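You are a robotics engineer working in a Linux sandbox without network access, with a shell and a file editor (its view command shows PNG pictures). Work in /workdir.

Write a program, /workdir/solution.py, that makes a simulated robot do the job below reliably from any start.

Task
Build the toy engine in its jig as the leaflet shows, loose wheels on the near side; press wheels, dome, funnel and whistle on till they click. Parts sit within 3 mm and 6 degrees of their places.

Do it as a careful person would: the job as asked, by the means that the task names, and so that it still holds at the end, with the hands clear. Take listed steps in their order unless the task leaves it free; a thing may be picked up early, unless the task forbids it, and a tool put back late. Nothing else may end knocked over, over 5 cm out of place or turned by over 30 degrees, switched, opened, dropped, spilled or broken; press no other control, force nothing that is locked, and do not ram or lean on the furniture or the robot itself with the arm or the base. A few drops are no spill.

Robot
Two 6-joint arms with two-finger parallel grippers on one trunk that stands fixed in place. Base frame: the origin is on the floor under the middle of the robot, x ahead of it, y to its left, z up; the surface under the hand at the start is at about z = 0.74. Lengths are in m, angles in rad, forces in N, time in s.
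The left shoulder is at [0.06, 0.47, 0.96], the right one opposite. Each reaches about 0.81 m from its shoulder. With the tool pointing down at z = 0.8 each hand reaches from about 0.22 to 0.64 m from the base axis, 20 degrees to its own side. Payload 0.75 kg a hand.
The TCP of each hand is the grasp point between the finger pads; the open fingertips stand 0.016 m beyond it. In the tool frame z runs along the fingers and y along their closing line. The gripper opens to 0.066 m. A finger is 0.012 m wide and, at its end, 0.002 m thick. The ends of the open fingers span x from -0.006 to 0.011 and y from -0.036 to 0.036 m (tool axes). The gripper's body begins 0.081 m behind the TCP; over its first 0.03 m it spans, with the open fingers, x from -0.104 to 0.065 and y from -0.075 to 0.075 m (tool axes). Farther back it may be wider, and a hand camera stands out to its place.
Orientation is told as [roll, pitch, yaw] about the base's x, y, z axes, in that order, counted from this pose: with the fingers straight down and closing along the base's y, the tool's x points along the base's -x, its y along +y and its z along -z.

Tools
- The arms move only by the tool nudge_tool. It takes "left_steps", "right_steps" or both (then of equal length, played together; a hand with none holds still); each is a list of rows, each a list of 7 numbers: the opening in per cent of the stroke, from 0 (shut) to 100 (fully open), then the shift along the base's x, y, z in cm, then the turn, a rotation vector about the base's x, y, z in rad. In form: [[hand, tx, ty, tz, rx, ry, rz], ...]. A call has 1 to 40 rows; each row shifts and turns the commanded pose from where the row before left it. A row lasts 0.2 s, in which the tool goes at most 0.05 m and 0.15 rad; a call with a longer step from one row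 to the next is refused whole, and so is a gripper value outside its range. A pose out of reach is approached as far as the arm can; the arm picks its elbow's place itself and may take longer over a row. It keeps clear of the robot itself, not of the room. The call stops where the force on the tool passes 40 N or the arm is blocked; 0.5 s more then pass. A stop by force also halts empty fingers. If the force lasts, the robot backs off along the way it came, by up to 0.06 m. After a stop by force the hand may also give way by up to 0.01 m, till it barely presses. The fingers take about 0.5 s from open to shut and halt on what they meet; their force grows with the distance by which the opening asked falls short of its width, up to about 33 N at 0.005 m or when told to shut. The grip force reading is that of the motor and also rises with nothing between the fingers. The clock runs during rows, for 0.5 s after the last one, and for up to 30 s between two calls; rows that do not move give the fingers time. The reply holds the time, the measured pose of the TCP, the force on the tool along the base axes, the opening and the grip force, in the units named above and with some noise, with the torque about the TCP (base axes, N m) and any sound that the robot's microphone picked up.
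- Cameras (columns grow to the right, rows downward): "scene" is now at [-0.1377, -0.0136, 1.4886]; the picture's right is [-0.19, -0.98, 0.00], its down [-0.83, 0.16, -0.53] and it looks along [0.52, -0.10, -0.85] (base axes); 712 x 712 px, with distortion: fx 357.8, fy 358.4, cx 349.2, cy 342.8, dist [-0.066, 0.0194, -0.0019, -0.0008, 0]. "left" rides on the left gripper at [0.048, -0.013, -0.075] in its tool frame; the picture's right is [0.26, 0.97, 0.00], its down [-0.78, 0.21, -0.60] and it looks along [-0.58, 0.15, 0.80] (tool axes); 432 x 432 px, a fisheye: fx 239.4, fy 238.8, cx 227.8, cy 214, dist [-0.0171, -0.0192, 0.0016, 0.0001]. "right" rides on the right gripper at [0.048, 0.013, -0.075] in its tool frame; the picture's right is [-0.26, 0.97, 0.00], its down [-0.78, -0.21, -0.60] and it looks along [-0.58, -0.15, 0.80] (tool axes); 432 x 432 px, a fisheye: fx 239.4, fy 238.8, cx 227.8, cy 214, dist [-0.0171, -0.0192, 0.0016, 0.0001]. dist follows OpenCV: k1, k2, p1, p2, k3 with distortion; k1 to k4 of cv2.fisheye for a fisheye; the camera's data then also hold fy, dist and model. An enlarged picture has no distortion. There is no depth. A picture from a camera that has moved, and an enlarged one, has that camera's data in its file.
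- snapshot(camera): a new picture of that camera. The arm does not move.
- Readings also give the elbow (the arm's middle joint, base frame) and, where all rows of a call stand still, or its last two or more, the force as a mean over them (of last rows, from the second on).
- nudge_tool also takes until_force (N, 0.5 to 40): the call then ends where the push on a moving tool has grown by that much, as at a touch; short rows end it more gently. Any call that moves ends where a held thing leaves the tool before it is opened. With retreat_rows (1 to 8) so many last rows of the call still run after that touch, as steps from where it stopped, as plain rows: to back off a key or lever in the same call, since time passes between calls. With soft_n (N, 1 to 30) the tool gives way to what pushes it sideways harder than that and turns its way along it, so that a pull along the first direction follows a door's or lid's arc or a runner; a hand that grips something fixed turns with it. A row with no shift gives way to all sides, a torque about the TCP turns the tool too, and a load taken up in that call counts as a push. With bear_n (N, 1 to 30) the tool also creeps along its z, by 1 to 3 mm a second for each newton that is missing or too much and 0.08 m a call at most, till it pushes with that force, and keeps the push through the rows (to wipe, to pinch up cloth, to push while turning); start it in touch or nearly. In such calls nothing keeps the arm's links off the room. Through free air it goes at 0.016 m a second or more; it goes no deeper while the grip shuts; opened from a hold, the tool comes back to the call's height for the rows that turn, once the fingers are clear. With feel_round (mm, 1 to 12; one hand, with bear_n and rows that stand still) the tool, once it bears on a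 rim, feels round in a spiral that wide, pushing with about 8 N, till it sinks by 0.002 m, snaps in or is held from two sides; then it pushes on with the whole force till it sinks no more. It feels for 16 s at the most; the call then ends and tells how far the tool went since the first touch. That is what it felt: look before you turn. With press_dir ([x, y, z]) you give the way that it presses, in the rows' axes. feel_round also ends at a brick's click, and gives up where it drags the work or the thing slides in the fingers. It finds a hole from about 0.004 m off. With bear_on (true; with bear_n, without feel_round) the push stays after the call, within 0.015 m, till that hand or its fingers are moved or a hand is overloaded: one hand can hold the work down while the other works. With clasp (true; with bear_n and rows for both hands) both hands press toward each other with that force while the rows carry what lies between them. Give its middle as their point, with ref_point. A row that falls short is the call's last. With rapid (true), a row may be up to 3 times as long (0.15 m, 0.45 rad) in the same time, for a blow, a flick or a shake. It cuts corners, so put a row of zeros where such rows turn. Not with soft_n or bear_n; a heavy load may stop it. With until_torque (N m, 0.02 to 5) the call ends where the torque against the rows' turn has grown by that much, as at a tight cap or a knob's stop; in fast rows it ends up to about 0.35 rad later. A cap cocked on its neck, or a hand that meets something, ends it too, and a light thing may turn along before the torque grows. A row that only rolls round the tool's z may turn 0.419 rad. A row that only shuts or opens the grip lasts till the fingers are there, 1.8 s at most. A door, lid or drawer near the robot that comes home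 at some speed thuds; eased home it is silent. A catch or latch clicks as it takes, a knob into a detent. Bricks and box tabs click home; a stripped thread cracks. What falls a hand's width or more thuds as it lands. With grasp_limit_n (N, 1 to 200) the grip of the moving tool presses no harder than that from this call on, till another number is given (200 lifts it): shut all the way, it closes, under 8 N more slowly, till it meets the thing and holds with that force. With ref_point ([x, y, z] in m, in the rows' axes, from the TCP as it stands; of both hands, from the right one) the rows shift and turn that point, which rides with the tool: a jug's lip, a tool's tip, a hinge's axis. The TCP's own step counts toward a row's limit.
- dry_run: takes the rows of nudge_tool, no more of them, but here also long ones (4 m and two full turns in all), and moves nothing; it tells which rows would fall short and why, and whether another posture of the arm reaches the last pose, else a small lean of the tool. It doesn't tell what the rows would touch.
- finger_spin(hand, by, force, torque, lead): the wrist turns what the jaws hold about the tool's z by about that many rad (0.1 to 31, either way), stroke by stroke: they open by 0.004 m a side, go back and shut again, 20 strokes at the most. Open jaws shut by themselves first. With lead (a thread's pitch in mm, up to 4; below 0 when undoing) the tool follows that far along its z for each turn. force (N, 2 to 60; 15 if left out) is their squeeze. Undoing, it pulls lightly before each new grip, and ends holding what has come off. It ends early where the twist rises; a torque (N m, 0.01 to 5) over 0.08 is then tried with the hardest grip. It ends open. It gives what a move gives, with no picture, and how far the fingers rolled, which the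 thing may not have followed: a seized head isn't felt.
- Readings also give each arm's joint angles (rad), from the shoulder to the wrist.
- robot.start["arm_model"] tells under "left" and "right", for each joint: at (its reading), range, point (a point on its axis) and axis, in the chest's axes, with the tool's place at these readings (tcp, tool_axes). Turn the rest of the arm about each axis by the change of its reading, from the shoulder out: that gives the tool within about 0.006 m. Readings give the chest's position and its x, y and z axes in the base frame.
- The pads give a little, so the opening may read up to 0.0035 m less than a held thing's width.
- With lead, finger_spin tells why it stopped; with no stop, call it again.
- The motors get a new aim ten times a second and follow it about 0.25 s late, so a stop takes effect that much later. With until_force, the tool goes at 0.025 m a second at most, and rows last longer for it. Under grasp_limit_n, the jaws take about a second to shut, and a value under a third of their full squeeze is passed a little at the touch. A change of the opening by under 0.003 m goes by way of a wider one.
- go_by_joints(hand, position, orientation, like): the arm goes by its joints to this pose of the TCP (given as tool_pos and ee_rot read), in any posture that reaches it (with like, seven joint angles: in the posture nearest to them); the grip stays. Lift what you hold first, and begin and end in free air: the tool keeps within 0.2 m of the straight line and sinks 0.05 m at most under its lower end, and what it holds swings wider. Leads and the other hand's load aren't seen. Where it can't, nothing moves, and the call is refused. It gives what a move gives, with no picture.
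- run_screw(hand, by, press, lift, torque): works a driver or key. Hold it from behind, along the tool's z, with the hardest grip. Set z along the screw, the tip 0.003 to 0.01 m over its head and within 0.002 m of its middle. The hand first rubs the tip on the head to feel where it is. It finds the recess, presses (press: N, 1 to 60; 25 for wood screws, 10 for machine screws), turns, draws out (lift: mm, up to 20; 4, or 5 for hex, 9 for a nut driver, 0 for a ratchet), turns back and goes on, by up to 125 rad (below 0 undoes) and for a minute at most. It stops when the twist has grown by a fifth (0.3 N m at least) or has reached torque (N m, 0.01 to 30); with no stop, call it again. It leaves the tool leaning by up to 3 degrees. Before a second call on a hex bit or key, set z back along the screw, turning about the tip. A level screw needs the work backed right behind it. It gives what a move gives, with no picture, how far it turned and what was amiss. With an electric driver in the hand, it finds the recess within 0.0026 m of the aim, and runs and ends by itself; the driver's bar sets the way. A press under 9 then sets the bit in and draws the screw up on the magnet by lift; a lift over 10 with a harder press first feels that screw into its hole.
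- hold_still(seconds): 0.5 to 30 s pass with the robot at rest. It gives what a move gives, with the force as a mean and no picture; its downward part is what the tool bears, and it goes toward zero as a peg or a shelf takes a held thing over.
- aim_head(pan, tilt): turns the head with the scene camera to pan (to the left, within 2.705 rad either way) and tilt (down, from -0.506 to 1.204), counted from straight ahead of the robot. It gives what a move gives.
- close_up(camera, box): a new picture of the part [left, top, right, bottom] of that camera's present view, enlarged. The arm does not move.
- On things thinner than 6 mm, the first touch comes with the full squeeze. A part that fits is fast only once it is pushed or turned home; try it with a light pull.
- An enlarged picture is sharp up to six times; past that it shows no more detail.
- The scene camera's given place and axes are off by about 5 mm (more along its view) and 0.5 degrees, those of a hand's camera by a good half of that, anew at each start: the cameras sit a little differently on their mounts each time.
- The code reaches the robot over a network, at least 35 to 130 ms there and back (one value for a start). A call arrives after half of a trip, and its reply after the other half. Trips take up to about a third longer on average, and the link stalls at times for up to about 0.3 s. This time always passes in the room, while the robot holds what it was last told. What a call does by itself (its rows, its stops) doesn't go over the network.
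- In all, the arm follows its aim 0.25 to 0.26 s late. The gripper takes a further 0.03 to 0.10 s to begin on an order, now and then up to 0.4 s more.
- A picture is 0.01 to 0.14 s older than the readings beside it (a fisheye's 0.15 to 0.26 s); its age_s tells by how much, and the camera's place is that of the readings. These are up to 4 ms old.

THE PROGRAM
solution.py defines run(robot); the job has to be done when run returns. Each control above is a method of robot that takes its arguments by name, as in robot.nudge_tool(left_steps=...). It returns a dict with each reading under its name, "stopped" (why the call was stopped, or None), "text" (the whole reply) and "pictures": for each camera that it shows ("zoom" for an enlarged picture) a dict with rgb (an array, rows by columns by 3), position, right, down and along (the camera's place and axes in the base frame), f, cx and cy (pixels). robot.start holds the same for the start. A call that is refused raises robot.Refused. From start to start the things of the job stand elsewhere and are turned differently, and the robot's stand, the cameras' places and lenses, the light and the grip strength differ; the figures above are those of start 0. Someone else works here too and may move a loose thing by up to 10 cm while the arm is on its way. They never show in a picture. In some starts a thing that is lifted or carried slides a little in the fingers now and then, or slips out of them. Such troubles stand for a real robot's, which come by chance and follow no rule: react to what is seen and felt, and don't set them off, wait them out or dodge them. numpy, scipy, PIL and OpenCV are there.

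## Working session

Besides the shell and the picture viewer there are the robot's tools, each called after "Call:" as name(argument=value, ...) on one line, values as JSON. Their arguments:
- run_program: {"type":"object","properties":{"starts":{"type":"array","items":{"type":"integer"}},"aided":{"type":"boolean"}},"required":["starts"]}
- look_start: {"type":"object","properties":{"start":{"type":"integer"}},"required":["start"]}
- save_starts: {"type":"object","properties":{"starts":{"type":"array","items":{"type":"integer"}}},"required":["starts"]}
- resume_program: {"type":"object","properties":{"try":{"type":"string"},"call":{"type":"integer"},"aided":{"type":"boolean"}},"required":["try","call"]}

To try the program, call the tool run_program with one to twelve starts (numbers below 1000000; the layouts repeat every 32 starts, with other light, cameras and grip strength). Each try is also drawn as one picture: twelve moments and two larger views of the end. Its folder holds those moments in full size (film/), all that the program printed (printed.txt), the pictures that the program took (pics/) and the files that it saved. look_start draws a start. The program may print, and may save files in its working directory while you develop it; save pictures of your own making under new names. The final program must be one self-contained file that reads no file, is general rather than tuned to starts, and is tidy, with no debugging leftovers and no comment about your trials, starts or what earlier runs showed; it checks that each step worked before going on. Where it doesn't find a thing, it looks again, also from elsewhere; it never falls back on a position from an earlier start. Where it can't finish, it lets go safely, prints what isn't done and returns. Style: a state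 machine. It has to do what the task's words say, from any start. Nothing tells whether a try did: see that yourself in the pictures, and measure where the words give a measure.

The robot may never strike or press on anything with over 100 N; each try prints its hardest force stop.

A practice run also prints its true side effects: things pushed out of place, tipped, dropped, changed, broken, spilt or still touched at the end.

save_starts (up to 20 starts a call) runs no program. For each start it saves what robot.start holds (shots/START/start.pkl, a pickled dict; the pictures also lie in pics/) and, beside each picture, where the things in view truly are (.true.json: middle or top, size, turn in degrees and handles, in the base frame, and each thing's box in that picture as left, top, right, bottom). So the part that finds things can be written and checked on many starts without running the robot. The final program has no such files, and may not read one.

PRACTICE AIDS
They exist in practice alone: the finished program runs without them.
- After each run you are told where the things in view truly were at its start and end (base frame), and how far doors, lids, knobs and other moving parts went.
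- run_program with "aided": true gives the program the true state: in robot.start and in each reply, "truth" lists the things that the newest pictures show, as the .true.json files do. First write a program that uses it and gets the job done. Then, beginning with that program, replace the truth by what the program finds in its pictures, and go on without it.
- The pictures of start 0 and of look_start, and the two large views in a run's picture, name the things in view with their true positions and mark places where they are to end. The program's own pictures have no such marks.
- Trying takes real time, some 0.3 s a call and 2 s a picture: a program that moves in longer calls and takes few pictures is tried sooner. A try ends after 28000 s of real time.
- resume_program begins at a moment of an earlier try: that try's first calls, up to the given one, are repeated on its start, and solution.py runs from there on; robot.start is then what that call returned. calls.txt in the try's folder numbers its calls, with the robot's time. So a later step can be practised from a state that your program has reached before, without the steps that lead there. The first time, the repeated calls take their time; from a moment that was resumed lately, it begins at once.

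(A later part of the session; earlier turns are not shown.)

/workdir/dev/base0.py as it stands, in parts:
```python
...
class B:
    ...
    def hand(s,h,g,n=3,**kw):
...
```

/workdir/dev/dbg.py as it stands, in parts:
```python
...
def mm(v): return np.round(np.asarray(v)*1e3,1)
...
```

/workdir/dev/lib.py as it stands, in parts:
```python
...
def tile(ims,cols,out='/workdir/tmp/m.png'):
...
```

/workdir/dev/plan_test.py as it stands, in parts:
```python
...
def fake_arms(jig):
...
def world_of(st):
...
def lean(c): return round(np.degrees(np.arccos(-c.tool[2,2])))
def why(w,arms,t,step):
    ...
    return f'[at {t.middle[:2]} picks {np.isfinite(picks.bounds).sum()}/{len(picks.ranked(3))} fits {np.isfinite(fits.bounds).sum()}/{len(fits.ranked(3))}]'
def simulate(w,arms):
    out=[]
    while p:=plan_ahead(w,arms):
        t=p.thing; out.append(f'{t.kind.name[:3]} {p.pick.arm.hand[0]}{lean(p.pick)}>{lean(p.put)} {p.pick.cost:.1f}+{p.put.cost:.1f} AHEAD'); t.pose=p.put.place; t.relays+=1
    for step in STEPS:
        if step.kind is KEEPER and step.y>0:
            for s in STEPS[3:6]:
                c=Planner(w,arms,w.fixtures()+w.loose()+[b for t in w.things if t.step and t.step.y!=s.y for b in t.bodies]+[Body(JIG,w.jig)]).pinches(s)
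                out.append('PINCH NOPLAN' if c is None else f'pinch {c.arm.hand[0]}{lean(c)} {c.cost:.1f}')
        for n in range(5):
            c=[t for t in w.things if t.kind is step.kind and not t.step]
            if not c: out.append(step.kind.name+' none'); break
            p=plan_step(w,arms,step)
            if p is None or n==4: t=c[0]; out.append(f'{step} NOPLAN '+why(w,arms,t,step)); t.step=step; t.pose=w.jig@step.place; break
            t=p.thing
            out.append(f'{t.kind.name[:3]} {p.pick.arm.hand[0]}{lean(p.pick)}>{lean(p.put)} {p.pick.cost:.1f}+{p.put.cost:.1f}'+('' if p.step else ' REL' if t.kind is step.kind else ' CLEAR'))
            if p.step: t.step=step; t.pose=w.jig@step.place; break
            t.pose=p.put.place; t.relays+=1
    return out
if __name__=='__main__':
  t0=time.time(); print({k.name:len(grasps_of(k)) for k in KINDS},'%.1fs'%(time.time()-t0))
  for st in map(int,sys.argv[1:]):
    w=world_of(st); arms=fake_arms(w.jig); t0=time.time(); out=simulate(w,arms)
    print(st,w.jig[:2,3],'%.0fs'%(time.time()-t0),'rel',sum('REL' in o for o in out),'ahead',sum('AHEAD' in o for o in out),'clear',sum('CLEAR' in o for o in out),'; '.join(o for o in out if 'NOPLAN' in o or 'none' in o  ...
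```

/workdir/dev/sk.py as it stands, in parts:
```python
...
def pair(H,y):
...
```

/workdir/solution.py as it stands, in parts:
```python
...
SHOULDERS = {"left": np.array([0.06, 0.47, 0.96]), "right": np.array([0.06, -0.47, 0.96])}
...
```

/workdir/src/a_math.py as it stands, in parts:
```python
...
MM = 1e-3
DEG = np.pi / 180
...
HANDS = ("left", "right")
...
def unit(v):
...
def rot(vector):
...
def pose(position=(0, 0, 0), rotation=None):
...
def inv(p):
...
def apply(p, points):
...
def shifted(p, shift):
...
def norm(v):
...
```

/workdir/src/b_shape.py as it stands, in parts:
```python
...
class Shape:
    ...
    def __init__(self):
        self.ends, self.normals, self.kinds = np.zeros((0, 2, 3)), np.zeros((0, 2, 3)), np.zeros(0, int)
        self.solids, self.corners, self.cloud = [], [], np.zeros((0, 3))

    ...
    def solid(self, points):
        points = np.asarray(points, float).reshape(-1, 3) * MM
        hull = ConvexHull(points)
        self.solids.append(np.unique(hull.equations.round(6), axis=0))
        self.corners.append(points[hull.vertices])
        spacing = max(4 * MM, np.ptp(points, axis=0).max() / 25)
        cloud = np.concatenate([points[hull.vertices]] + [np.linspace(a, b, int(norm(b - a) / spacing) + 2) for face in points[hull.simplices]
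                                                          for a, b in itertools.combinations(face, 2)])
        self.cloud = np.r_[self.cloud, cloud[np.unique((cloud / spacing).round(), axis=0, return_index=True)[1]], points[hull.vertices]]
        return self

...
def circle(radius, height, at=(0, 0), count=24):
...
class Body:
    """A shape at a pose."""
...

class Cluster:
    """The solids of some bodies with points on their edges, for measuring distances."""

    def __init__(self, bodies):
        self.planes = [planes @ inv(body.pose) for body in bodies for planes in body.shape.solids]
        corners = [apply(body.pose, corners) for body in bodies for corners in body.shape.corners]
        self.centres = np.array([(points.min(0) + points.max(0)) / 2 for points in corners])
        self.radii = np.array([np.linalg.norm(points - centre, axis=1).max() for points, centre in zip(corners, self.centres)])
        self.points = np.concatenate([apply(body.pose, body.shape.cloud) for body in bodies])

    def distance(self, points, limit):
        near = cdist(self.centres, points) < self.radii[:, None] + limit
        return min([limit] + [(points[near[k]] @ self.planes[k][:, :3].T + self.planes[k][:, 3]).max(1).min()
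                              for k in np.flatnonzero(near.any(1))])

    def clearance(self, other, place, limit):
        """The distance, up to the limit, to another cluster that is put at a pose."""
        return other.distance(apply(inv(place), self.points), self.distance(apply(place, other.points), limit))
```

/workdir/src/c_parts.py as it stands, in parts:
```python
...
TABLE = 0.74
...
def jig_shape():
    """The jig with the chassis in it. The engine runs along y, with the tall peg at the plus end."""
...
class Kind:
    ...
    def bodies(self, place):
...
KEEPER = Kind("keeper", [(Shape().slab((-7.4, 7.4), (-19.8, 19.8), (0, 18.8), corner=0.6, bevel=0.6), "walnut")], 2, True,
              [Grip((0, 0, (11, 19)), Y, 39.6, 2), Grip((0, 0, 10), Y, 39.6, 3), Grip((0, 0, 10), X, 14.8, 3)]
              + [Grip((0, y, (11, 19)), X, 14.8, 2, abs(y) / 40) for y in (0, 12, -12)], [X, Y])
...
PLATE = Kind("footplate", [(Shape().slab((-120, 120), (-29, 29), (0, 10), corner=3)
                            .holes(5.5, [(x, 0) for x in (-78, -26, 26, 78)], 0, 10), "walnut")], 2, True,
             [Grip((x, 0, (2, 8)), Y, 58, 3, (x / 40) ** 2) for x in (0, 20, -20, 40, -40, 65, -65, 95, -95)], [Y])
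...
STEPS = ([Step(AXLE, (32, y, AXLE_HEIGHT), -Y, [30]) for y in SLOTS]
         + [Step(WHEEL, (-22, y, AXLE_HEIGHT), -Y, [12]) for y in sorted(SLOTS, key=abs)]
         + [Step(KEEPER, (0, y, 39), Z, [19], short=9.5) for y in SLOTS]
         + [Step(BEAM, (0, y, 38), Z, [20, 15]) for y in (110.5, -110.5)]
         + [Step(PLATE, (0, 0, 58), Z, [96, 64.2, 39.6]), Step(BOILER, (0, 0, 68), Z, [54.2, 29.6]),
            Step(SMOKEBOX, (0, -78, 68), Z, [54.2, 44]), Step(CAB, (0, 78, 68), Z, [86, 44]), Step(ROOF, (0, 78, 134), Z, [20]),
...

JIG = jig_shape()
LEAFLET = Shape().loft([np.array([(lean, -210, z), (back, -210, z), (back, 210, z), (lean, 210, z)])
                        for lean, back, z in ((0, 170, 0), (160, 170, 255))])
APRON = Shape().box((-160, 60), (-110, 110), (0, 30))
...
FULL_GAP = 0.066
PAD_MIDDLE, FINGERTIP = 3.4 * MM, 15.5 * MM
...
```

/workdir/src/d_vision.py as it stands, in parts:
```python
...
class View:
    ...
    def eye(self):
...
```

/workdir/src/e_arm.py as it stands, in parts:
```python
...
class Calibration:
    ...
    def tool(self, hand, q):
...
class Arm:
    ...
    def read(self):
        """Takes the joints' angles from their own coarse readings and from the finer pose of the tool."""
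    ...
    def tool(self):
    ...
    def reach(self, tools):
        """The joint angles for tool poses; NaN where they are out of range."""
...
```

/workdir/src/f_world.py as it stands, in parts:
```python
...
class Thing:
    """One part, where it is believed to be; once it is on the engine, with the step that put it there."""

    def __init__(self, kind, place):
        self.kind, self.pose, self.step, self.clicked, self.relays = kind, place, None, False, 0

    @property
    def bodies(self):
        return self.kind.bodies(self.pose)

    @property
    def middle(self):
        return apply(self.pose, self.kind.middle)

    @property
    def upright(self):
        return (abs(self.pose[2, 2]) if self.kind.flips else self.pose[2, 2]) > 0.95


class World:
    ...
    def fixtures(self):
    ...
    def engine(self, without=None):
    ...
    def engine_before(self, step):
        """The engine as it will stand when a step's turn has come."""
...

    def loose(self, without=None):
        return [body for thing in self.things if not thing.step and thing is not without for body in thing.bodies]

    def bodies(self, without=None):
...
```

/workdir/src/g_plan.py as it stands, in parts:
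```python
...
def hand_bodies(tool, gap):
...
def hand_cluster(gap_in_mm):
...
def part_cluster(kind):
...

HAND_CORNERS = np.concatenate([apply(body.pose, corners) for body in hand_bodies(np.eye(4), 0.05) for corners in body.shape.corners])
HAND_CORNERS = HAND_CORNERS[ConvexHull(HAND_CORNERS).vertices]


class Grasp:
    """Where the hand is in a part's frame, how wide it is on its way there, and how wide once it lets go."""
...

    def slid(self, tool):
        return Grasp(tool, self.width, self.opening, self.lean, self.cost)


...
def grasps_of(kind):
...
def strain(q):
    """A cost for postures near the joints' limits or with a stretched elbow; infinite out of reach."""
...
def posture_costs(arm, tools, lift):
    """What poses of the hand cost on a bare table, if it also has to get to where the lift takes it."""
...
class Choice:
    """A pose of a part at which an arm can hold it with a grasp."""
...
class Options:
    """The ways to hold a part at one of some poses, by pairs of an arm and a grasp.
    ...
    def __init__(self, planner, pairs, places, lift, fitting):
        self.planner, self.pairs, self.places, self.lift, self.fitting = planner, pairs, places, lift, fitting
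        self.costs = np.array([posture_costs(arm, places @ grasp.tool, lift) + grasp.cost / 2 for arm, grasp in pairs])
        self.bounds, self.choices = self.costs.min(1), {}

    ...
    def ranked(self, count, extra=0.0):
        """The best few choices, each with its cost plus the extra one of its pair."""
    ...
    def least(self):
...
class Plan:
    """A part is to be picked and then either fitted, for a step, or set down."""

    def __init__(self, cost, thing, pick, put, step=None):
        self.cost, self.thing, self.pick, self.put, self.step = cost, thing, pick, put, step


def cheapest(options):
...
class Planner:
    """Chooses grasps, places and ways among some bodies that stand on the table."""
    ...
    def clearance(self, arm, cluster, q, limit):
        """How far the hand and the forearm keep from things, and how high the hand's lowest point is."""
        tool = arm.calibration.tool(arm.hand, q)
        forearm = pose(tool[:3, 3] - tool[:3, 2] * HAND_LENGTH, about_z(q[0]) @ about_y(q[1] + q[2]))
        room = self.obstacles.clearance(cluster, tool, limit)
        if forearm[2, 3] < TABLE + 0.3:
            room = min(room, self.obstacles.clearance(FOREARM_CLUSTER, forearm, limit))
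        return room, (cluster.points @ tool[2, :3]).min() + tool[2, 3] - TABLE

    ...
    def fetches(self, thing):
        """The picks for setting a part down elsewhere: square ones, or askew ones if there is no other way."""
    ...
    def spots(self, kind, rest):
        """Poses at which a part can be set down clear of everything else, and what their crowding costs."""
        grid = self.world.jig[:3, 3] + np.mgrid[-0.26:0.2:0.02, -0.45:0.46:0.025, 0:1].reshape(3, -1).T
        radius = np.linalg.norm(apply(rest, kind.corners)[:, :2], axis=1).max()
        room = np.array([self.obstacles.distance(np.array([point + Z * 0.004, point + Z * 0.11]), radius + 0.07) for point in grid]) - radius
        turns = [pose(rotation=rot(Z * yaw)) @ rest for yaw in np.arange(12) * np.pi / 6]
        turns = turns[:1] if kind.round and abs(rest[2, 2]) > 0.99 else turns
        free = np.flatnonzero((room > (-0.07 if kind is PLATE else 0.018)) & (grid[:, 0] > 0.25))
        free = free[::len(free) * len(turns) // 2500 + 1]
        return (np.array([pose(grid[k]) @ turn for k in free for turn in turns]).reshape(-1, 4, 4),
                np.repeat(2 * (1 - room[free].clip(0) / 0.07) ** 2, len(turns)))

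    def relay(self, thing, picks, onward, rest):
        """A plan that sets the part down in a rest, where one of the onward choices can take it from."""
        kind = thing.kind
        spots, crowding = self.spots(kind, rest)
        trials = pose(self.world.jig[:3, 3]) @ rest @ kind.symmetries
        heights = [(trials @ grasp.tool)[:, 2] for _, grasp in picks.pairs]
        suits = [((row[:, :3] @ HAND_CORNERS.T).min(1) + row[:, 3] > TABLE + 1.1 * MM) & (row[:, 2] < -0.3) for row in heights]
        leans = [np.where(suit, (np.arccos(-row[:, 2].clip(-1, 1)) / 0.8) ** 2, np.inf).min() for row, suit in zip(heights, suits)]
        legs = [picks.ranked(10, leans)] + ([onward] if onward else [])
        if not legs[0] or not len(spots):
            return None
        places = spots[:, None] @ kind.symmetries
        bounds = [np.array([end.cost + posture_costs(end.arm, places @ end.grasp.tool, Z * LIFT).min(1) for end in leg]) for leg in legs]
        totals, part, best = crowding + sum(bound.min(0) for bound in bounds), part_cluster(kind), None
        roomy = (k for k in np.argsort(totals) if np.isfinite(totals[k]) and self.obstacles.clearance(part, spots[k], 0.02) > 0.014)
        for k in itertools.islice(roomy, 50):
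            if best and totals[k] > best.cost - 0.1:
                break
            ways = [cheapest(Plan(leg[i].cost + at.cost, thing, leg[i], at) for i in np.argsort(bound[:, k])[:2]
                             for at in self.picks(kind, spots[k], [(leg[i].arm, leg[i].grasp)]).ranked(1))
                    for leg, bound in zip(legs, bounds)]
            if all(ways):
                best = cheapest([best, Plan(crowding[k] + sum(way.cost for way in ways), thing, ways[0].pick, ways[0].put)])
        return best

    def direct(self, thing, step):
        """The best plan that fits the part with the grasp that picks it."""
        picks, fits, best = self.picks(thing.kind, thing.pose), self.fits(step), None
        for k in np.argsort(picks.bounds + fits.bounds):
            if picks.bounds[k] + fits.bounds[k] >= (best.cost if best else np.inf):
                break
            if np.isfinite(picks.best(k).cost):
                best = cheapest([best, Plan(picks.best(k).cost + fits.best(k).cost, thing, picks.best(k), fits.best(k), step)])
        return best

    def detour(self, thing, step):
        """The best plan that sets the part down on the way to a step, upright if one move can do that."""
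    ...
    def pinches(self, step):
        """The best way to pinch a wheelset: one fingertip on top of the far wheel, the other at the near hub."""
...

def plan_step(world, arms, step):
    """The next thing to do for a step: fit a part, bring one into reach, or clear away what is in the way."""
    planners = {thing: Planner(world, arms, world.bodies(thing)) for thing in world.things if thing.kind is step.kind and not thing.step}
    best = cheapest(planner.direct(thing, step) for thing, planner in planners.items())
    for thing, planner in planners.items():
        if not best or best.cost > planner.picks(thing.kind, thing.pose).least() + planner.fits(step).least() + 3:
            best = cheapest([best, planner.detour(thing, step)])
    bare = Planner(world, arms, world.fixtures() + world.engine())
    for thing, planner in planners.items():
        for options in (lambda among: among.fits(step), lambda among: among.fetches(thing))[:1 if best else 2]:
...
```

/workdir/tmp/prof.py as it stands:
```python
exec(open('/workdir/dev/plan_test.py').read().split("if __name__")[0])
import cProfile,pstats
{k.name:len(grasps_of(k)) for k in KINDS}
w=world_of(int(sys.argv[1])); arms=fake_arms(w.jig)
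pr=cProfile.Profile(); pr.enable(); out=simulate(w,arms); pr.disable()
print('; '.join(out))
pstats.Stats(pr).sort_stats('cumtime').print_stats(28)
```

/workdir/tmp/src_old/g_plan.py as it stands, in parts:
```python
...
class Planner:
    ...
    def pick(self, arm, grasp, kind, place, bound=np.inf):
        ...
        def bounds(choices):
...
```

```bash
cd /workdir && cat > tmp/why2.py <<'EOF'
exec(open('/workdir/dev/plan_test.py').read().split("if __name__")[0])
from scipy.spatial.transform import Rotation as Ro
cases=[(1,(.65,.07)),(1,(.59,.05)),(3,(.61,-.04)),(6,(.56,-.01)),(10,(.62,0)),(10,(.65,-.10)),(12,(.56,.02)),(14,(.59,-.06))]
rng=np.random.default_rng(0)
# all orientations: which ones let the point between the fingertips (shifted along the closing line) come to the part?
for st,xy in cases:
    w=world_of(st); arms=fake_arms(w.jig); t=min(w.things,key=lambda t:norm(t.middle[:2]-xy))
    pl=Planner(w,arms,w.fixtures()+w.engine())
    R=Ro.random(60000,random_state=1).as_matrix(); R=R[R[:,2,2]<-.25]
    print('==',st,t.kind.name,t.middle[:2],'jig',w.jig[:2,3],'yaw %.0f'%np.degrees(np.arctan2(t.pose[1,0],t.pose[0,0])))
    h={'wheel':.004,'buffer beam':.008,'dome':.005,'boiler':.02}[t.kind.name]
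    for off in (0,.009,.02,.033):
      rows=[]
      for a in arms:
        for sg in ((1,-1) if off else (1,)):
          T=np.tile(np.eye(4),(len(R),1,1)); T[:,:3,:3]=R; T[:,:3,3]=np.r_[t.middle[:2],TABLE+h]-R@np.array([PAD_MIDDLE,sg*off,FINGERTIP])
          q=a.reach(T); ok=np.flatnonzero(np.isfinite(strain(q)))
          for i in ok[:400]:
            room,ht=pl.clearance(a,hand_cluster(66),q[i],.02)
            if room>.002: rows.append((room,a.hand[0],np.degrees(np.arccos(-R[i,2,2])),np.degrees(np.arcsin(abs(R[i,2,1]))),np.degrees(np.arctan2(R[i,1,1],R[i,0,1]))%180,ht))
      rows.sort(key=lambda r:r[3])
      print('  off',mm(off),len(rows),' | '.join('%s room %.0f lean %.0f roll %.0f az %.0f'%(r[1],r[0]*1e3,r[2],r[3],r[4]) for r in rows[:2]+rows[len(rows)//3:len(rows)//3+1]))
EOF
python3 tmp/why2.py
```

```text
== 1 wheel [0.65 0.07] jig [ 0.53 -0.  ] yaw -2
  off 0.0 2 l room 4 lean 50 roll 19 az 47 | l room 2 lean 49 roll 19 az 50 | l room 4 lean 50 roll 19 az 47
  off 9.0 2 l room 6 lean 49 roll 19 az 50 | l room 2 lean 66 roll 66 az 129 | l room 6 lean 49 roll 19 az 50
  off 20.0 11 l room 3 lean 38 roll 0 az 50 | l room 5 lean 41 roll 6 az 54 | l room 4 lean 47 roll 12 az 48
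  off 33.0 36 l room 6 lean 45 roll 3 az 47 | l room 3 lean 57 roll 3 az 39 | l room 5 lean 45 roll 15 az 61
== 1 buffer beam [0.59 0.05] jig [ 0.53 -0.  ] yaw -0
  off 0.0 0 
  off 9.0 1 l room 2 lean 43 roll 39 az 71 | l room 2 lean 43 roll 39 az 71
  off 20.0 0 
  off 33.0 0 
== 3 buffer beam [ 0.61 -0.04] jig [ 0.54 -0.04] yaw 83
  off 0.0 0 
  off 9.0 0 
  off 20.0 0 
  off 33.0 0 
== 6 buffer beam [ 0.56 -0.01] jig [ 0.48 -0.  ] yaw -3
  off 0.0 0 
  off 9.0 0 
  off 20.0 0 
  off 33.0 0 
== 10 buffer beam [0.62 0.  ] jig [ 0.48 -0.09] yaw 148
  off 0.0 66 l room 8 lean 55 roll 1 az 32 | l room 6 lean 51 roll 1 az 35 | l room 9 lean 62 roll 17 az 45
  off 9.0 145 l room 4 lean 55 roll 1 az 32 | l room 8 lean 45 roll 2 az 52 | l room 9 lean 57 roll 21 az 52
  off 20.0 170 l room 4 lean 46 roll 1 az 58 | l room 4 lean 58 roll 1 az 37 | l room 20 lean 57 roll 22 az 52
  off 33.0 184 l room 6 lean 49 roll 1 az 66 | l room 13 lean 46 roll 1 az 58 | l room 3 lean 50 roll 23 az 48
== 10 boiler [ 0.65 -0.1 ] jig [ 0.48 -0.09] yaw 114
  off 0.0 227 r room 15 lean 31 roll 0 az 135 | r room 19 lean 43 roll 0 az 103 | r room 20 lean 33 roll 22 az 72
  off 9.0 465 r room 20 lean 48 roll 0 az 162 | r room 11 lean 31 roll 0 az 135 | r room 20 lean 39 roll 22 az 143
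  off 20.0 438 r room 20 lean 48 roll 0 az 162 | r room 7 lean 31 roll 0 az 135 | r room 20 lean 28 roll 19 az 180
  off 33.0 403 r room 17 lean 48 roll 0 az 162 | r room 3 lean 31 roll 0 az 135 | r room 10 lean 21 roll 16 az 60
== 12 dome [0.56 0.02] jig [ 0.49 -0.01] yaw 2
  off 0.0 1 l room 5 lean 51 roll 48 az 77 | l room 5 lean 51 roll 48 az 77
  off 9.0 1 l room 5 lean 51 roll 48 az 77 | l room 5 lean 51 roll 48 az 77
  off 20.0 2 l room 5 lean 51 roll 48 az 77 | l room 2 lean 54 roll 49 az 69 | l room 5 lean 51 roll 48 az 77
  off 33.0 5 l room 3 lean 30 roll 11 az 44 | l room 2 lean 32 roll 17 az 53 | l room 2 lean 32 roll 17 az 53
== 14 wheel [ 0.59 -0.06] jig [ 0.49 -0.11] yaw -0
  off 0.0 13 r room 5 lean 34 roll 8 az 148 | r room 6 lean 46 roll 19 az 146 | r room 8 lean 49 roll 27 az 144
  off 9.0 28 r room 3 lean 44 roll 4 az 171 | r room 6 lean 33 roll 7 az 140 | r room 6 lean 30 roll 25 az 100
  off 20.0 32 r room 4 lean 48 roll 0 az 162 | r room 4 lean 44 roll 1 az 159 | r room 13 lean 46 roll 19 az 146
  off 33.0 66 r room 9 lean 47 roll 0 az 160 | r room 4 lean 44 roll 1 az 147 | r room 3 lean 49 roll 24 az 173
```

```bash
cd /workdir && cat > tmp/lay.py <<'EOF'
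exec(open('/workdir/dev/plan_test.py').read().split("if __name__")[0])
ims=[]
cols={'red':(220,60,40),'wood':(220,200,160),'walnut':(130,80,40),'yellow':(230,200,30),'green':(40,160,60),'blue':(60,110,220),'white':(240,240,240),'black':(10,10,10)}
for st in range(16):
    w=world_of(st); im=np.full((230,400,3),110,np.uint8)
    def uv(p): return np.c_[200-(p[:,1]-w.jig[1,3])*380,(0.82-p[:,0])*380]
    for b in [Body(LEAFLET,w.leaflet,'white')]+w.engine()+w.loose():
        for c in b.shape.corners: cv2.fillConvexPoly(im,cv2.convexHull((uv(apply(b.pose,c))*8).astype(np.int32)),cols[b.colour],cv2.LINE_AA,3)
    for h in HANDS:
        for r in (.6,.7): cv2.circle(im,tuple(uv(SHOULDERS[h][None])[0].astype(int)),int(r*380),(0,255,255),1)
    cv2.putText(im,str(st),(5,20),0,.6,(255,0,255),2); im[-1]=0; im[:,-1]=0; ims.append(im)
tile(ims,4)
EOF
python3 tmp/lay.py
```

```text
(no output)
```

View /workdir/tmp/m.png

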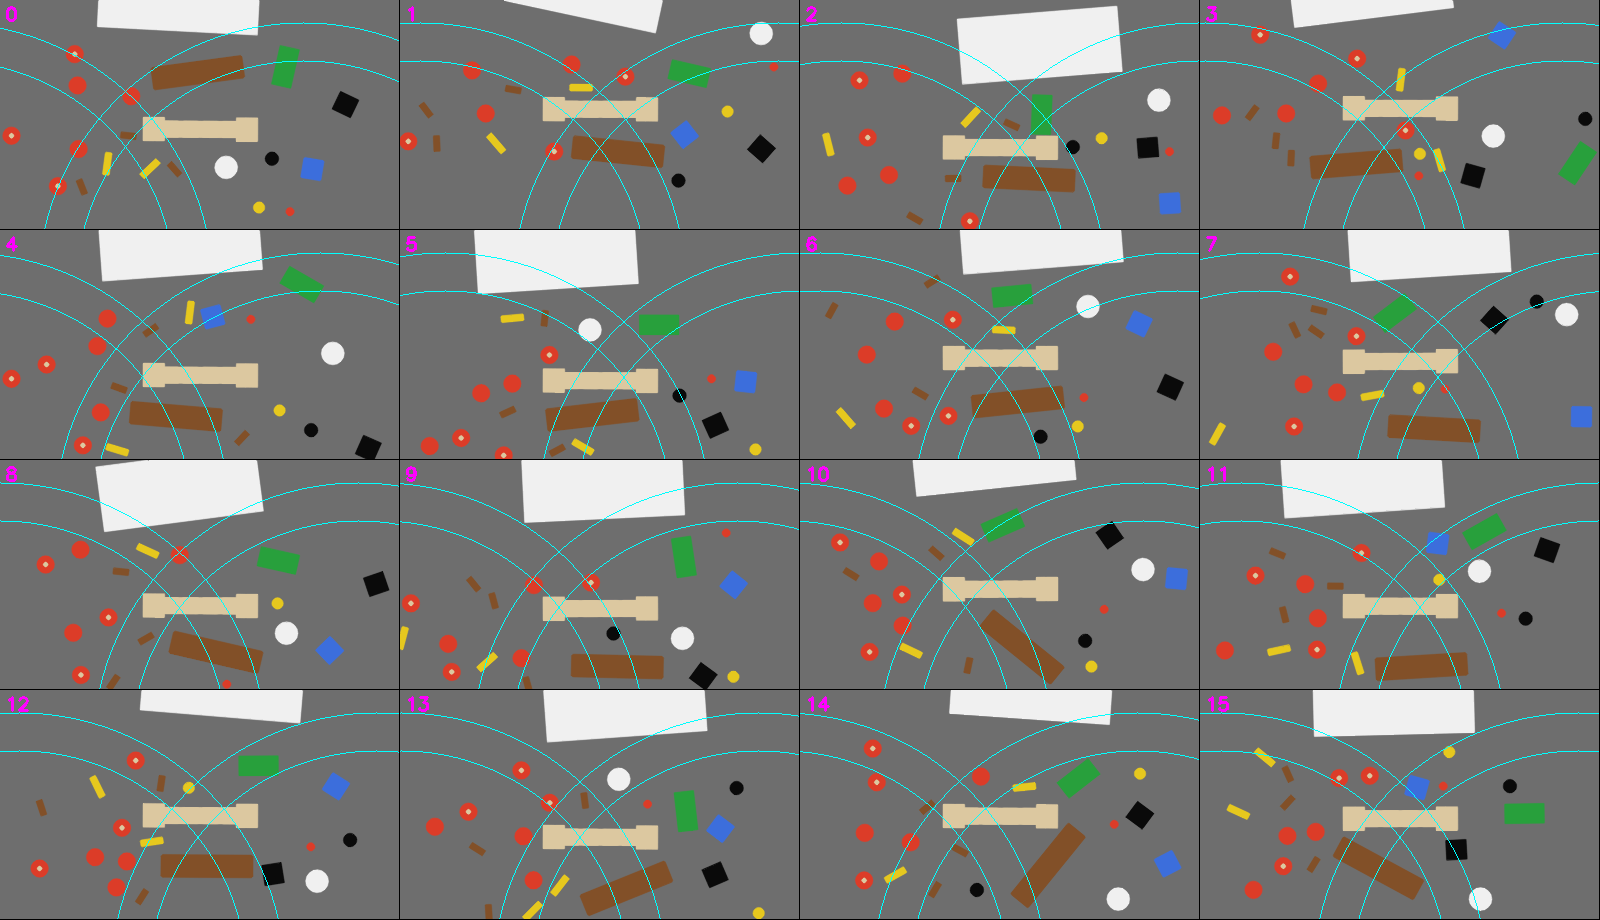

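```bash
cd /workdir && python3 - <<'EOF'
import re
p='src/b_shape.py'; s=open(p).read()
s=s.replace("self.solids, self.corners, self.cloud = [], [], np.zeros((0, 3))","self.solids, self.corners, self.clouds = [], [], []")
s=s.replace("""        self.cloud = np.r_[self.cloud, cloud[np.unique((cloud / spacing).round(), axis=0, return_index=True)[1]], points[hull.vertices]]
""","""        self.clouds.append(np.r_[cloud[np.unique((cloud / spacing).round(), axis=0, return_index=True)[1]], points[hull.vertices]])
""")
i=s.index('class Cluster')
s=s[:i]+'''class Cluster:
    """The solids of some bodies with points on their edges, for measuring distances."""

    def __init__(self, bodies):
        self.planes = [planes @ inv(body.pose) for body in bodies for planes in body.shape.solids]
        self.clouds = [apply(body.pose, cloud) for body in bodies for cloud in body.shape.clouds]
        self.corners = np.concatenate([apply(body.pose, corners) for body in bodies for corners in body.shape.corners])
        self.centres = np.array([(cloud.min(0) + cloud.max(0)) / 2 for cloud in self.clouds])
        self.radii = np.array([np.linalg.norm(cloud - centre, axis=1).max() for cloud, centre in zip(self.clouds, self.centres)])

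    def outside(self, solid, points):
        """How far each point lies outside one of the solids, at the least."""
        return (self.planes[solid][:, :3] @ points.T + self.planes[solid][:, 3:]).max(0)

    def distances(self, points):
        return np.min([self.outside(solid, points) for solid in range(len(self.planes))], axis=0)

    def clearance(self, other, place, limit):
        """The distance, up to the limit, to another cluster that is put at a pose."""
        centres, back = apply(place, other.centres), inv(place)
        gaps = cdist(self.centres, centres) - self.radii[:, None] - other.radii
        for mine in np.flatnonzero(gaps.min(1) < limit):
            near = np.flatnonzero((gaps[mine] < limit) & (self.outside(mine, centres) - other.radii < limit))
            if len(near):
                own = apply(back, self.clouds[mine])
                limit = min([limit, self.outside(mine, apply(place, np.concatenate([other.clouds[k] for k in near]))).min()]
                            + [other.outside(k, own).min() for k in near])
        return limit


'''
open(p,'w').write(s)

p='src/g_plan.py'; s=open(p).read()
s=s.replace("""HAND_CORNERS = np.concatenate([apply(body.pose, corners) for body in hand_bodies(np.eye(4), 0.05) for corners in body.shape.corners])
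HAND_CORNERS = HAND_CORNERS[ConvexHull(HAND_CORNERS).vertices]
""","""HAND_CORNERS = hand_cluster(50).corners[ConvexHull(hand_cluster(50).corners).vertices]
""")
s=s.replace("""        self.costs = np.array([posture_costs(arm, places @ grasp.tool, lift) + grasp.cost / 2 for arm, grasp in pairs])
""","""        self.costs = np.array([[grasp.cost / 2] * len(places) for _, grasp in pairs])
        for arm in planner.arms:
            if own := [k for k, pair in enumerate(pairs) if pair[0] is arm]:
                self.costs[own] += posture_costs(arm, places @ np.array([[pairs[k][1].tool] for k in own]), lift)
""")
s=s.replace("(cluster.points @ tool[2, :3]).min()","(cluster.corners @ tool[2, :3]).min()")
s=s.replace("""        room = np.array([self.obstacles.distance(np.array([point + Z * 0.004, point + Z * 0.11]), radius + 0.07) for point in grid]) - radius
""","""        room = np.min([self.obstacles.distances(grid + Z * height) for height in (0.004, 0.11)], axis=0) - radius
""")
s=s.replace("room[free].clip(0) / 0.07","room[free].clip(0, 0.07) / 0.07")
open(p,'w').write(s)
EOF
grep -n "\.points\|\.distance(" src/g_plan.py; python3 tmp/prof.py 6 | cut -c1-150 | grep -v '^$' | head -24
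```

```text
boi r42>42 3.8+2.0 AHEAD; axl l45>45 1.0+1.7; axl l45>45 1.0+1.7; axl l54>39 1.5+1.5; whe l36>54 0.6+2.0; whe l36>55 0.6+3.0; whe l36>54 0.7+4.1; pinc
         6793655 function calls (6780339 primitive calls) in 32.488 seconds
   Ordered by: cumulative time
   List reduced from 233 to 28 due to restriction <28>
   ncalls  tottime  percall  cumtime  percall filename:lineno(function)
        1    0.005    0.005   32.510   32.510 <string>:17(simulate)
       20    0.007    0.000   23.846    1.192 /workdir/src/g_plan.py:301(plan_step)
     6752    0.176    0.000   22.824    0.003 /workdir/src/g_plan.py:176(crowding)
     6607    0.228    0.000   22.821    0.003 /workdir/src/g_plan.py:124(best)
    26136    3.827    0.000   19.339    0.001 /workdir/src/b_shape.py:148(clearance)
      406    0.059    0.000   19.166    0.047 /workdir/src/g_plan.py:136(ranked)
     9911    0.296    0.000   18.988    0.002 /workdir/src/g_plan.py:167(clearance)
      156    0.001    0.000   16.761    0.107 /workdir/src/g_plan.py:146(least)
   323430    5.626    0.000    8.003    0.000 /workdir/src/b_shape.py:141(outside)
        2    0.001    0.001    7.354    3.677 /workdir/src/g_plan.py:340(plan_ahead)
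        2    0.003    0.001    6.940    3.470 /workdir/src/g_plan.py:330(plan_removal)
        8    0.001    0.000    5.499    0.687 /workdir/src/g_plan.py:188(fetches)
     8568    0.252    0.000    5.288    0.001 /workdir/src/e_arm.py:197(reach)
        2    0.003    0.001    5.255    2.628 /workdir/src/g_plan.py:72(askew_grasps_of)
     1442    0.056    0.000    5.252    0.004 /workdir/src/g_plan.py:77(<genexpr>)
     1440    0.228    0.000    5.196    0.004 /workdir/src/g_plan.py:43(grasp_at)
75665/63594    0.130    0.000    5.171    0.000 {built-in method builtins.min}
  580/189    0.002    0.000    5.061    0.027 /workdir/src/g_plan.py:157(cheapest)
 1429/577    0.006    0.000    5.059    0.009 /workdir/src/g_plan.py:158(<genexpr>)
```

```bash
cd /workdir && python3 - <<'EOF'
p='src/g_plan.py'; s=open(p).read()
s=s.replace('''    """A part is to be picked and then either fitted, for a step, or set down."""

    def __init__(self, cost, thing, pick, put, step=None):
        self.cost, self.thing, self.pick, self.put, self.step = cost, thing, pick, put, step
''','''    """A part is to be picked and then fitted for a step, or slid against a part that is to be raked out, or else set down."""

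    def __init__(self, cost, thing, pick, put, step=None, raked=None):
        self.cost, self.thing, self.pick, self.put, self.step, self.raked = cost, thing, pick, put, step, raked
''')
s=s.replace('''    def direct(self, thing, step):
        """The best plan that fits the part with the grasp that picks it."""
        picks, fits, best = self.picks(thing.kind, thing.pose), self.fits(step), None
        for k in np.argsort(picks.bounds + fits.bounds):
            if picks.bounds[k] + fits.bounds[k] >= (best.cost if best else np.inf):
                break
            if np.isfinite(picks.best(k).cost):
                best = cheapest([best, Plan(picks.best(k).cost + fits.best(k).cost, thing, picks.best(k), fits.best(k), step)])
        return best
''','''    def direct(self, thing, puts, step=None):
        """The best plan that puts the part in place with the grasp that picks it."""
        picks, best = self.picks(thing.kind, thing.pose), None
        for k in np.argsort(picks.bounds + puts.bounds):
            if picks.bounds[k] + puts.bounds[k] >= (best.cost if best else np.inf):
                break
            if np.isfinite(picks.best(k).cost):
                best = cheapest([best, Plan(picks.best(k).cost + puts.best(k).cost, thing, picks.best(k), puts.best(k), step)])
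        return best

    def room(self, kind, place):
        return self.obstacles.clearance(part_cluster(kind), place, 0.02)

    def strokes(self, plate, start, thing, margin):
        """Plans that slide the footplate lengthwise from a pose, so that its end pushes a part to where it can be picked."""
        ahead = apply(inv(start), thing.middle)
        direction, pairs = start[:3, 0] * np.sign(ahead[0]), [(arm, grasp.sliding) for arm in self.arms for grasp in grasps_of(PLATE)]
        gap = ((apply(thing.pose, thing.kind.corners) - start[:3, 3]) @ direction).min() - PLATE.corners[:, 0].max()
        shorter = np.inf
        for push in np.arange(0.04, 0.25, 0.025) if abs(ahead[1]) < 0.024 and -2 * MM < gap < 0.08 else ():
            moved, stroke = shifted(thing.pose, direction * push), direction * (gap + push)
            if min(self.room(PLATE, start), self.room(PLATE, shifted(start, stroke))) < margin or self.room(thing.kind, moved) < 2 * MM:
                return
            ends = Options(self, pairs, shifted(start, stroke) @ PLATE.symmetries, -stroke, False).ranked(1)
            if not ends:
                return
            end, fetch = ends[0], self.picks(thing.kind, moved).least()
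            yield Plan(end.cost + 0.7 * fetch + 0.3 * min(shorter, 8) + 40 * abs(ahead[1]), plate,
                       Choice(end.cost, end.arm, end.grasp, shifted(end.place, -stroke)), end, raked=thing)
            shorter = fetch
''')
s=s.replace('''    def slid(self, tool):
''','''    @property
    def sliding(self):
        """The same grasp where the table bears the part's weight."""
        return Grasp(self.tool, self.width, self.opening, self.lean)

    def slid(self, tool):
''')
s=s.replace("""        totals, part, best = crowding + sum(bound.min(0) for bound in bounds), part_cluster(kind), None
        roomy = (k for k in np.argsort(totals) if np.isfinite(totals[k]) and self.obstacles.clearance(part, spots[k], 0.02) > 0.014)
""","""        totals, best = crowding + sum(bound.min(0) for bound in bounds), None
        roomy = (k for k in np.argsort(totals) if np.isfinite(totals[k]) and self.room(kind, spots[k]) > 0.014)
""")
i=s.index('def plan_step')
s=s[:i]+'''def first(plans):
    return next(filter(None, plans), None)


def plan_step(world, arms, step):
    """The next thing to do for a step: fit a part, bring one into reach, or clear away what is in the way."""
    planners = {thing: Planner(world, arms, world.bodies(thing)) for thing in world.loose_things() if thing.kind is step.kind}
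    best = cheapest(planner.direct(thing, planner.fits(step), step) for thing, planner in planners.items())
    for thing, planner in planners.items():
        if not best or best.cost > planner.picks(thing.kind, thing.pose).least() + planner.fits(step).least() + 3:
            best = cheapest([best, planner.detour(thing, step)])
    bare = Planner(world, arms, world.fixtures() + world.engine())
    for thing, planner in planners.items():
        for options in (lambda among: among.fits(step), lambda among: among.fetches(thing))[:1 if best else 2]:
            free = options(bare)
            if options(planner).least() > free.least() + 2.5:
                gap, tools = free.sweep(free.ranked(1)[0])
                if plan := plan_clearing(world, arms, [thing], [body for tool in tools for body in hand_bodies(tool, gap)]):
                    return plan
    return best or first(plan_raking(world, arms, thing) for thing in planners)


def in_the_way(world, spared, sweep):
    """The loose parts that some bodies would touch."""
    cluster = Cluster(sweep)
    return [thing for thing in world.loose_things() if thing not in spared
            and cluster.clearance(part_cluster(thing.kind), thing.pose, 0.01) < 4 * MM]


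def plan_clearing(world, arms, spared, sweep):
    """A plan that takes a loose part out of the way of some bodies."""
    shadow = [Body(body.shape, shifted(body.pose, -Z * drop)) for body in sweep for drop in (0, 0.04)]
    return first(plan_removal(world, arms, thing, shadow) for thing in in_the_way(world, spared, sweep) if thing.relays < 3)


def plan_removal(world, arms, thing, shunned=()):
    """A plan that sets a part down where it is in nobody's way and can be picked when its turn comes."""
    picks, step = Planner(world, arms, world.bodies(thing)).fetches(thing), last_step(thing.kind)
    onward = Planner(world, arms, world.fixtures() + world.engine_before(step)).fits(step).ranked(6)
    apron = [Body(APRON, world.jig)] if any(map(world.lacks, STEPS[:6])) else []
    later = Planner(world, arms, world.bodies(thing) + world.engine_before(step) + apron + list(shunned))
    return later.relay(thing, picks, onward, thing.kind.rests[0]) or later.relay(thing, picks, [], thing.kind.rests[0])


def plan_raking(world, arms, thing):
    """The next thing to do so that the footplate pushes a part out of where no hand gets at it."""
    plate = first(other for other in world.loose_things() if other.kind is PLATE and other is not thing and other.upright)
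    if not plate or thing.relays > 3:
        return None
    bare = Planner(world, arms, world.fixtures() + world.engine())
    stuck = [other for other in world.loose_things() if other is thing or bare.fetches(other).least() > 8]
    crowded = Planner(world, arms, world.fixtures() + world.engine() + [body for other in stuck for body in other.bodies])
    plans = [(plan.cost - 3, True, plan) for plan in bare.strokes(plate, plate.pose, thing, 2 * MM)]
    for side, turn, aside in itertools.product((1, -1), np.arange(-36, 37, 12) * DEG, (0, 0.016, -0.016)):
        line = pose(np.r_[thing.middle[:2], TABLE], rot(Z * (side * np.pi / 2 + turn)))
        starts = (line @ pose((-back, aside, 0)) for back in np.arange(0.14, 0.24, 0.01))
        if (start := next((start for start in starts if crowded.room(PLATE, start) > 0.008), None)) is not None:
            plans += [(plan.cost, False, plan) for plan in bare.strokes(plate, start, thing, 0.007)]
    ranking = []
    for cost, ready, plan in sorted((row for row in plans if np.isfinite(row[0])), key=lambda row: row[0])[:40]:
        strokes = np.linspace(0, plan.put.place[:3, 3] - plan.pick.place[:3, 3], 5)
        sweep = [body for stroke in strokes for body in hand_bodies(shifted(plan.pick.tool, stroke), FULL_GAP)
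                 + PLATE.bodies(shifted(plan.pick.place, stroke)) + thing.kind.bodies(shifted(thing.pose, stroke))]
        blockers = in_the_way(world, stuck + [plate], sweep)
        ranking.append((cost + 1.5 * len(blockers), ready, plan, sweep if blockers else None))
    planner = Planner(world, arms, world.bodies(plate))
    return first(plan_clearing(world, arms, stuck + [plate], sweep) if sweep else plan if ready
                 else planner.direct(plate, planner.picks(PLATE, plan.pick.place))
                 for _, ready, plan, sweep in sorted(ranking, key=lambda row: row[0])[:12])


def plan_ahead(world, arms, step):
    """A plan that fetches a part from where the growing engine would shut it in, while the footplate is still at hand."""
    now = Planner(world, arms, world.fixtures() + world.engine())
    for thing in world.loose_things():
        if thing.kind is not step.kind and thing.relays < 3:
            later = Planner(world, arms, world.fixtures() + world.engine_before(last_step(thing.kind))).picks(thing.kind, thing.pose).least()
            if later > 2 and later > min(now.picks(thing.kind, thing.pose).least() + 2, 8):
                plan = plan_removal(world, arms, thing) if later > 8 or not thing.relays else None
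                if plan := plan or later > 8 and step.kind is PLATE and plan_raking(world, arms, thing):
                    return plan
    return None


'''
open(p,'w').write(s)

p='src/f_world.py'; s=open(p).read()
s=s.replace('''    def loose(self, without=None):
        return [body for thing in self.things if not thing.step and thing is not without for body in thing.bodies]
''','''    def loose_things(self):
        return [thing for thing in self.things if not thing.step]

    def loose(self, without=None):
        return [body for thing in self.loose_things() if thing is not without for body in thing.bodies]
''')
open(p,'w').write(s)
p='src/c_parts.py'; s=open(p).read()
s=s.replace('''
JIG = jig_shape()
''','''

def last_step(kind):
    return [step for step in STEPS if step.kind is kind][-1]


JIG = jig_shape()
''')
open(p,'w').write(s)

p='dev/plan_test.py'; s=open(p).read()
i=s.index('def simulate'); j=s.index("if __name__")
s=s[:i]+'''def simulate(w,arms):
    out=[]
    for step in STEPS:
        if step.kind is KEEPER and step.y>0:
            for s in STEPS[3:6]:
                c=Planner(w,arms,w.fixtures()+w.loose()+[b for t in w.things if t.step and t.step.y!=s.y for b in t.bodies]+[Body(JIG,w.jig)]).pinches(s)
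                out.append('PINCH NOPLAN' if c is None else f'pinch {c.arm.hand[0]}{lean(c)} {c.cost:.1f}')
        for n in range(12):
            c=[t for t in w.things if t.kind is step.kind and not t.step]
            if not c: out.append(step.kind.name+' none'); break
            t0=time.time(); ahead=plan_ahead(w,arms,step) if step in (STEPS[0],STEPS[6],STEPS[11]) else None; p=ahead or plan_step(w,arms,step)
            if p is None or n==11: t=c[0]; out.append(f'{step} NOPLAN '+why(w,arms,t,step)); t.step=step; t.pose=w.jig@step.place; break
            t=p.thing
            out.append(f'{t.kind.name[:3]} {p.pick.arm.hand[0]}{lean(p.pick)}>{lean(p.put)} {p.pick.cost:.1f}+{p.put.cost:.1f}'+('' if p.step else f' RAKE {p.raked.kind.name} {mm(p.put.place[:2,3]-p.pick.place[:2,3]).round()}' if p.raked else ' AHEAD' if ahead else ' REL' if t.kind is step.kind else ' CLEAR')+(' %.0fs'%(time.time()-t0) if time.time()-t0>4 else ''))
            if p.step: t.step=step; t.pose=w.jig@step.place; break
            if p.raked:
                d=p.put.place[:3,3]-p.pick.place[:3,3]; u=unit(d); front=(p.put.place[:3,3]@u)+.12
                for o in sorted(w.loose_things(),key=lambda o:o.middle@u):
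                    r=o.middle-p.pick.place[:3,3]; cs=apply(o.pose,o.kind.corners)@u
                    if o is not t and r@u>0 and abs(np.cross(u,r)[2])<.04 and cs.min()<front: k=front-cs.min(); o.pose=shifted(o.pose,u*k); front=cs.max()+k
                p.raked.relays+=1
            else: t.pose=p.put.place; t.relays+=1
    return out
'''+s[j:].replace("if 'NOPLAN' in o or","if 'NOPLAN' in o or 'RAKE' in o or 'CLEAR' in o or 'AHEAD' in o or")
open(p,'w').write(s)
EOF
(Q=1 python3 dev/plan_test.py 1 3 6 > tmp/a.txt 2>&1 & Q=1 python3 dev/plan_test.py 10 12 14 > tmp/b.txt 2>&1; wait); cat tmp/a.txt tmp/b.txt
```

```text
{'axle': 48, 'wheel': 32, 'keeper': 126, 'buffer beam': 84, 'footplate': 131, 'boiler': 283, 'smokebox': 84, 'cab': 64, 'roof': 32, 'dome': 32, 'funnel': 54, 'whistle': 32} 2.2s
1 [ 0.53 -0.  ] 20s rel 2 ahead 0 clear 0 the wheel at -52 mm NOPLAN [at [0.65 0.07] picks 3/0 fits 5/2]; the buffer beam at -110 mm NOPLAN [at [0.59 0.05] picks 46/0 fits 60/3]
3 [ 0.54 -0.04] 17s rel 3 ahead 0 clear 0 the buffer beam at -110 mm NOPLAN [at [ 0.61 -0.04] picks 29/0 fits 60/3]; cab r63>63 2.5+4.2
6 [ 0.48 -0.  ] 27s rel 2 ahead 1 clear 1 boi r42>42 3.8+2.0 AHEAD; whe l36>54 0.7+4.1; kee l45>45 1.3+4.2; foo l12>12 0.2+0.3 CLEAR; foo l12>12 0.1+0.1 RAKE buffer beam [  0. -76.]
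{'axle': 48, 'wheel': 32, 'keeper': 126, 'buffer beam': 84, 'footplate': 131, 'boiler': 283, 'smokebox': 84, 'cab': 64, 'roof': 32, 'dome': 32, 'funnel': 54, 'whistle': 32} 2.3s
10 [ 0.48 -0.09] 30s rel 3 ahead 2 clear 0 axl l45>60 1.0+3.8; whe r36>54 0.7+3.6; the buffer beam at -110 mm NOPLAN [at [0.62 0.  ] picks 7/0 fits 59/3]; smo r12>12 0.1+0.1 AHEAD; foo r0>0 0.0+0.1 AHEAD; foo r24>24 0.4+0.4 RAKE boiler [ 37. 175.]
12 [ 0.49 -0.01] 29s rel 3 ahead 1 clear 0 whe l36>54 0.6+4.6; foo l12>12 0.2+0.4 AHEAD 5s; foo l30>30 1.3+1.3 RAKE dome [   0. -156.] 7s
14 [ 0.49 -0.11] 25s rel 1 ahead 0 clear 1 whe l24>67 0.3+4.4; kee l12>12 0.1+0.1 CLEAR 5s; the wheel at -52 mm NOPLAN [at [ 0.59 -0.06] picks 7/0 fits 3/2]
```

```bash
cd /workdir && cat > tmp/why3.py <<'EOF'
exec(open('/workdir/dev/plan_test.py').read().split("if __name__")[0])
cases=[(1,(.65,.07),5),(1,(.59,.05),10),(3,(.61,-.04),10),(10,(.62,0),10),(14,(.59,-.06),5)]
for st,xy,k in cases:
    w=world_of(st); arms=fake_arms(w.jig); thing=min(w.things,key=lambda t:norm(t.middle[:2]-xy))
    for s in STEPS[:k]:
        t=[t for t in w.loose_things() if t.kind is s.kind and t is not thing][0]; t.step=s; t.pose=w.jig@s.place
    plate=[t for t in w.things if t.kind is PLATE][0]
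    bare=Planner(w,arms,w.fixtures()+w.engine())
    stuck=[o for o in w.loose_things() if o is thing or bare.fetches(o).least()>8]
    crowded=Planner(w,arms,w.fixtures()+w.engine()+[b for o in stuck for b in o.bodies])
    print('==',st,thing.kind.name,[o.kind.name for o in stuck])
    for side,turn,aside in itertools.product((1,-1),np.arange(-36,37,12)*DEG,(0,.016,-.016)):
        line=pose(np.r_[thing.middle[:2],TABLE],rot(Z*(side*np.pi/2+turn)))
        starts=(line@pose((-back,aside,0)) for back in np.arange(.14,.24,.01))
        if (start:=next((s for s in starts if crowded.room(PLATE,s)>.008),None)) is not None:
            r=[round(float(p.cost),1) for p in bare.strokes(plate,start,thing,.007)]
            if r: print('  ',side,round(turn/DEG),aside,r)
EOF
python3 tmp/why3.py
```

```text
== 1 wheel ['wheel', 'buffer beam']
   -1 0 -0.016 [inf, inf]
   -1 12 0 [inf, inf, inf, inf, inf, inf]
   -1 12 0.016 [inf, inf, inf, inf]
   -1 12 -0.016 [inf, inf, inf, inf, inf, inf]
   -1 24 0 [inf, inf, inf, inf, inf, inf]
   -1 24 0.016 [inf, inf, inf, inf, inf, inf]
   -1 36 0.016 [inf, inf, inf, inf, inf]
== 1 buffer beam ['buffer beam']
   1 0 -0.016 [inf]
   -1 0 0.016 [inf, inf, inf, inf, inf]
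== 3 buffer beam ['buffer beam']
   1 0 0 [inf, inf]
   1 0 -0.016 [inf]
== 10 buffer beam ['boiler', 'buffer beam']
   -1 0 0 [4.9, 3.8]
   -1 0 -0.016 [4.6, 2.9, 2.9, 3.7]
   -1 12 0 [4.0, 1.9, 1.6, 1.6, 1.8, 2.4]
   -1 12 0.016 [4.7, 2.6, 2.4, 2.5, 3.1]
   -1 12 -0.016 [4.6, 2.4, 2.2, 2.1, 2.2, 2.4, 3.2]
   -1 24 0 [3.7, 1.9, 1.8, 1.9, 2.1, 2.4, 2.9, 4.3]
   -1 24 0.016 [4.4, 2.5, 2.6, 2.6, 2.8, 3.1, 3.9]
   -1 24 -0.016 [4.4, 2.5, 2.4, 2.6, 2.6, 2.8, 3.8, 6.2]
   -1 36 0 [4.1, 2.5, 2.7, 3.4, inf, inf]
   -1 36 0.016 [4.7, 3.1, 3.3, 4.0, inf]
   -1 36 -0.016 [4.7, 3.1, 3.3, 4.6, inf]
== 14 wheel ['wheel']
   1 -12 -0.016 [inf, 5.9, 3.2, 2.7, 2.5, 3.2, 2.9, 3.5]
   1 0 0 [inf, 4.9, 2.0, 1.2, 1.3, 1.8]
   1 0 0.016 [inf, 5.5, 2.5, 2.2]
   1 0 -0.016 [inf, 5.8, 3.0, 2.7, 3.4]
   -1 0 0 [4.2, 3.0]
   -1 0 -0.016 [4.3, 2.5, 2.7]
   -1 12 0 [3.2, 0.9, 0.8, 1.0, 2.5]
   -1 12 0.016 [4.0, 1.6, 1.6, 2.0, 2.9]
   -1 24 0.016 [3.8, 1.4, 1.4, 2.9]
```

```bash
cd /workdir && cat > tmp/why4.py <<'EOF'
exec(open('/workdir/dev/plan_test.py').read().split("if __name__")[0])
cases=[(10,(.62,0),10),(14,(.59,-.06),5)]
_pc=plan_clearing; _d=Planner.direct
def plan_clearing(w,a,sp,sw):
    r=_pc(w,a,sp,sw); print('  clear',[(t.kind.name,t.middle[:2],t.relays) for t in in_the_way(w,sp,sw)],r and r.thing.kind.name); return r
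def direct(s,t,puts,step=None):
    r=_d(s,t,puts,step); print('  direct',puts.places[0][:3,3],puts.least(),s.picks(t.kind,t.pose).least(),r and r.cost); return r
Planner.direct=direct
for st,xy,k in cases:
    w=world_of(st); arms=fake_arms(w.jig); thing=min(w.things,key=lambda t:norm(t.middle[:2]-xy))
    for s in STEPS[:k]:
        t=[t for t in w.loose_things() if t.kind is s.kind and t is not thing][0]; t.step=s; t.pose=w.jig@s.place
    print('==',st)
    for n in range(4):
        p=plan_raking(w,arms,thing)
        if not p or p.raked: print(p and 'RAKE'); break
        print(p.thing.kind.name,p.put.place[:3,3]); p.thing.pose=p.put.place; p.thing.relays+=1
EOF
python3 tmp/why4.py | uniq -c
```

```text
      1 == 10
      2   direct [0.59 0.16 0.74] 0.3324212466672114 0.0008997775498174118 None
      1   direct [0.56 0.14 0.74] 0.1049137014579413 0.0008997775498174118 None
      1   direct [0.59 0.16 0.74] 0.3324212466672114 0.0008997775498174118 None
      1   direct [0.56 0.14 0.74] 0.1049137014579413 0.0008997775498174118 None
      1   direct [0.59 0.16 0.74] 0.3324212466672114 0.0008997775498174118 None
      2   direct [0.56 0.14 0.74] 0.1049137014579413 0.0008997775498174118 None
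      3   direct [0.57 0.16 0.74] 0.2158661605575341 0.0008997775498174118 None
      1   direct [0.56 0.14 0.74] 0.1049137014579413 0.0008997775498174118 None
      1 None
      1 == 14
      1   direct [0.56 0.09 0.74] 0.7170204206449402 0.06711351715009833 None
      3   direct [0.58 0.09 0.74] 0.5124315998697158 0.06711351715009833 None
      1   clear [('keeper', array([0.51, 0.08]), 0)] keeper
      1 keeper [0.39 0.09 0.74]
      3   direct [0.56 0.09 0.74] 0.4031967726750257 0.06711351715009833 None
      2   direct [0.55 0.09 0.74] 0.25919293529435317 0.06711351715009833 None
      3   direct [0.58 0.09 0.74] 0.5124315998697158 0.06711351715009833 None
      1   direct [0.58 0.09 0.74] 0.9352939064104174 0.06711351715009833 None
      1   direct [0.56 0.09 0.74] 0.4031967726750257 0.06711351715009833 None
      1   direct [0.58 0.09 0.74] 0.5124315998697158 0.06711351715009833 None
      1   direct [0.55 0.09 0.74] 0.25919293529435317 0.06711351715009833 None
      1 None
```

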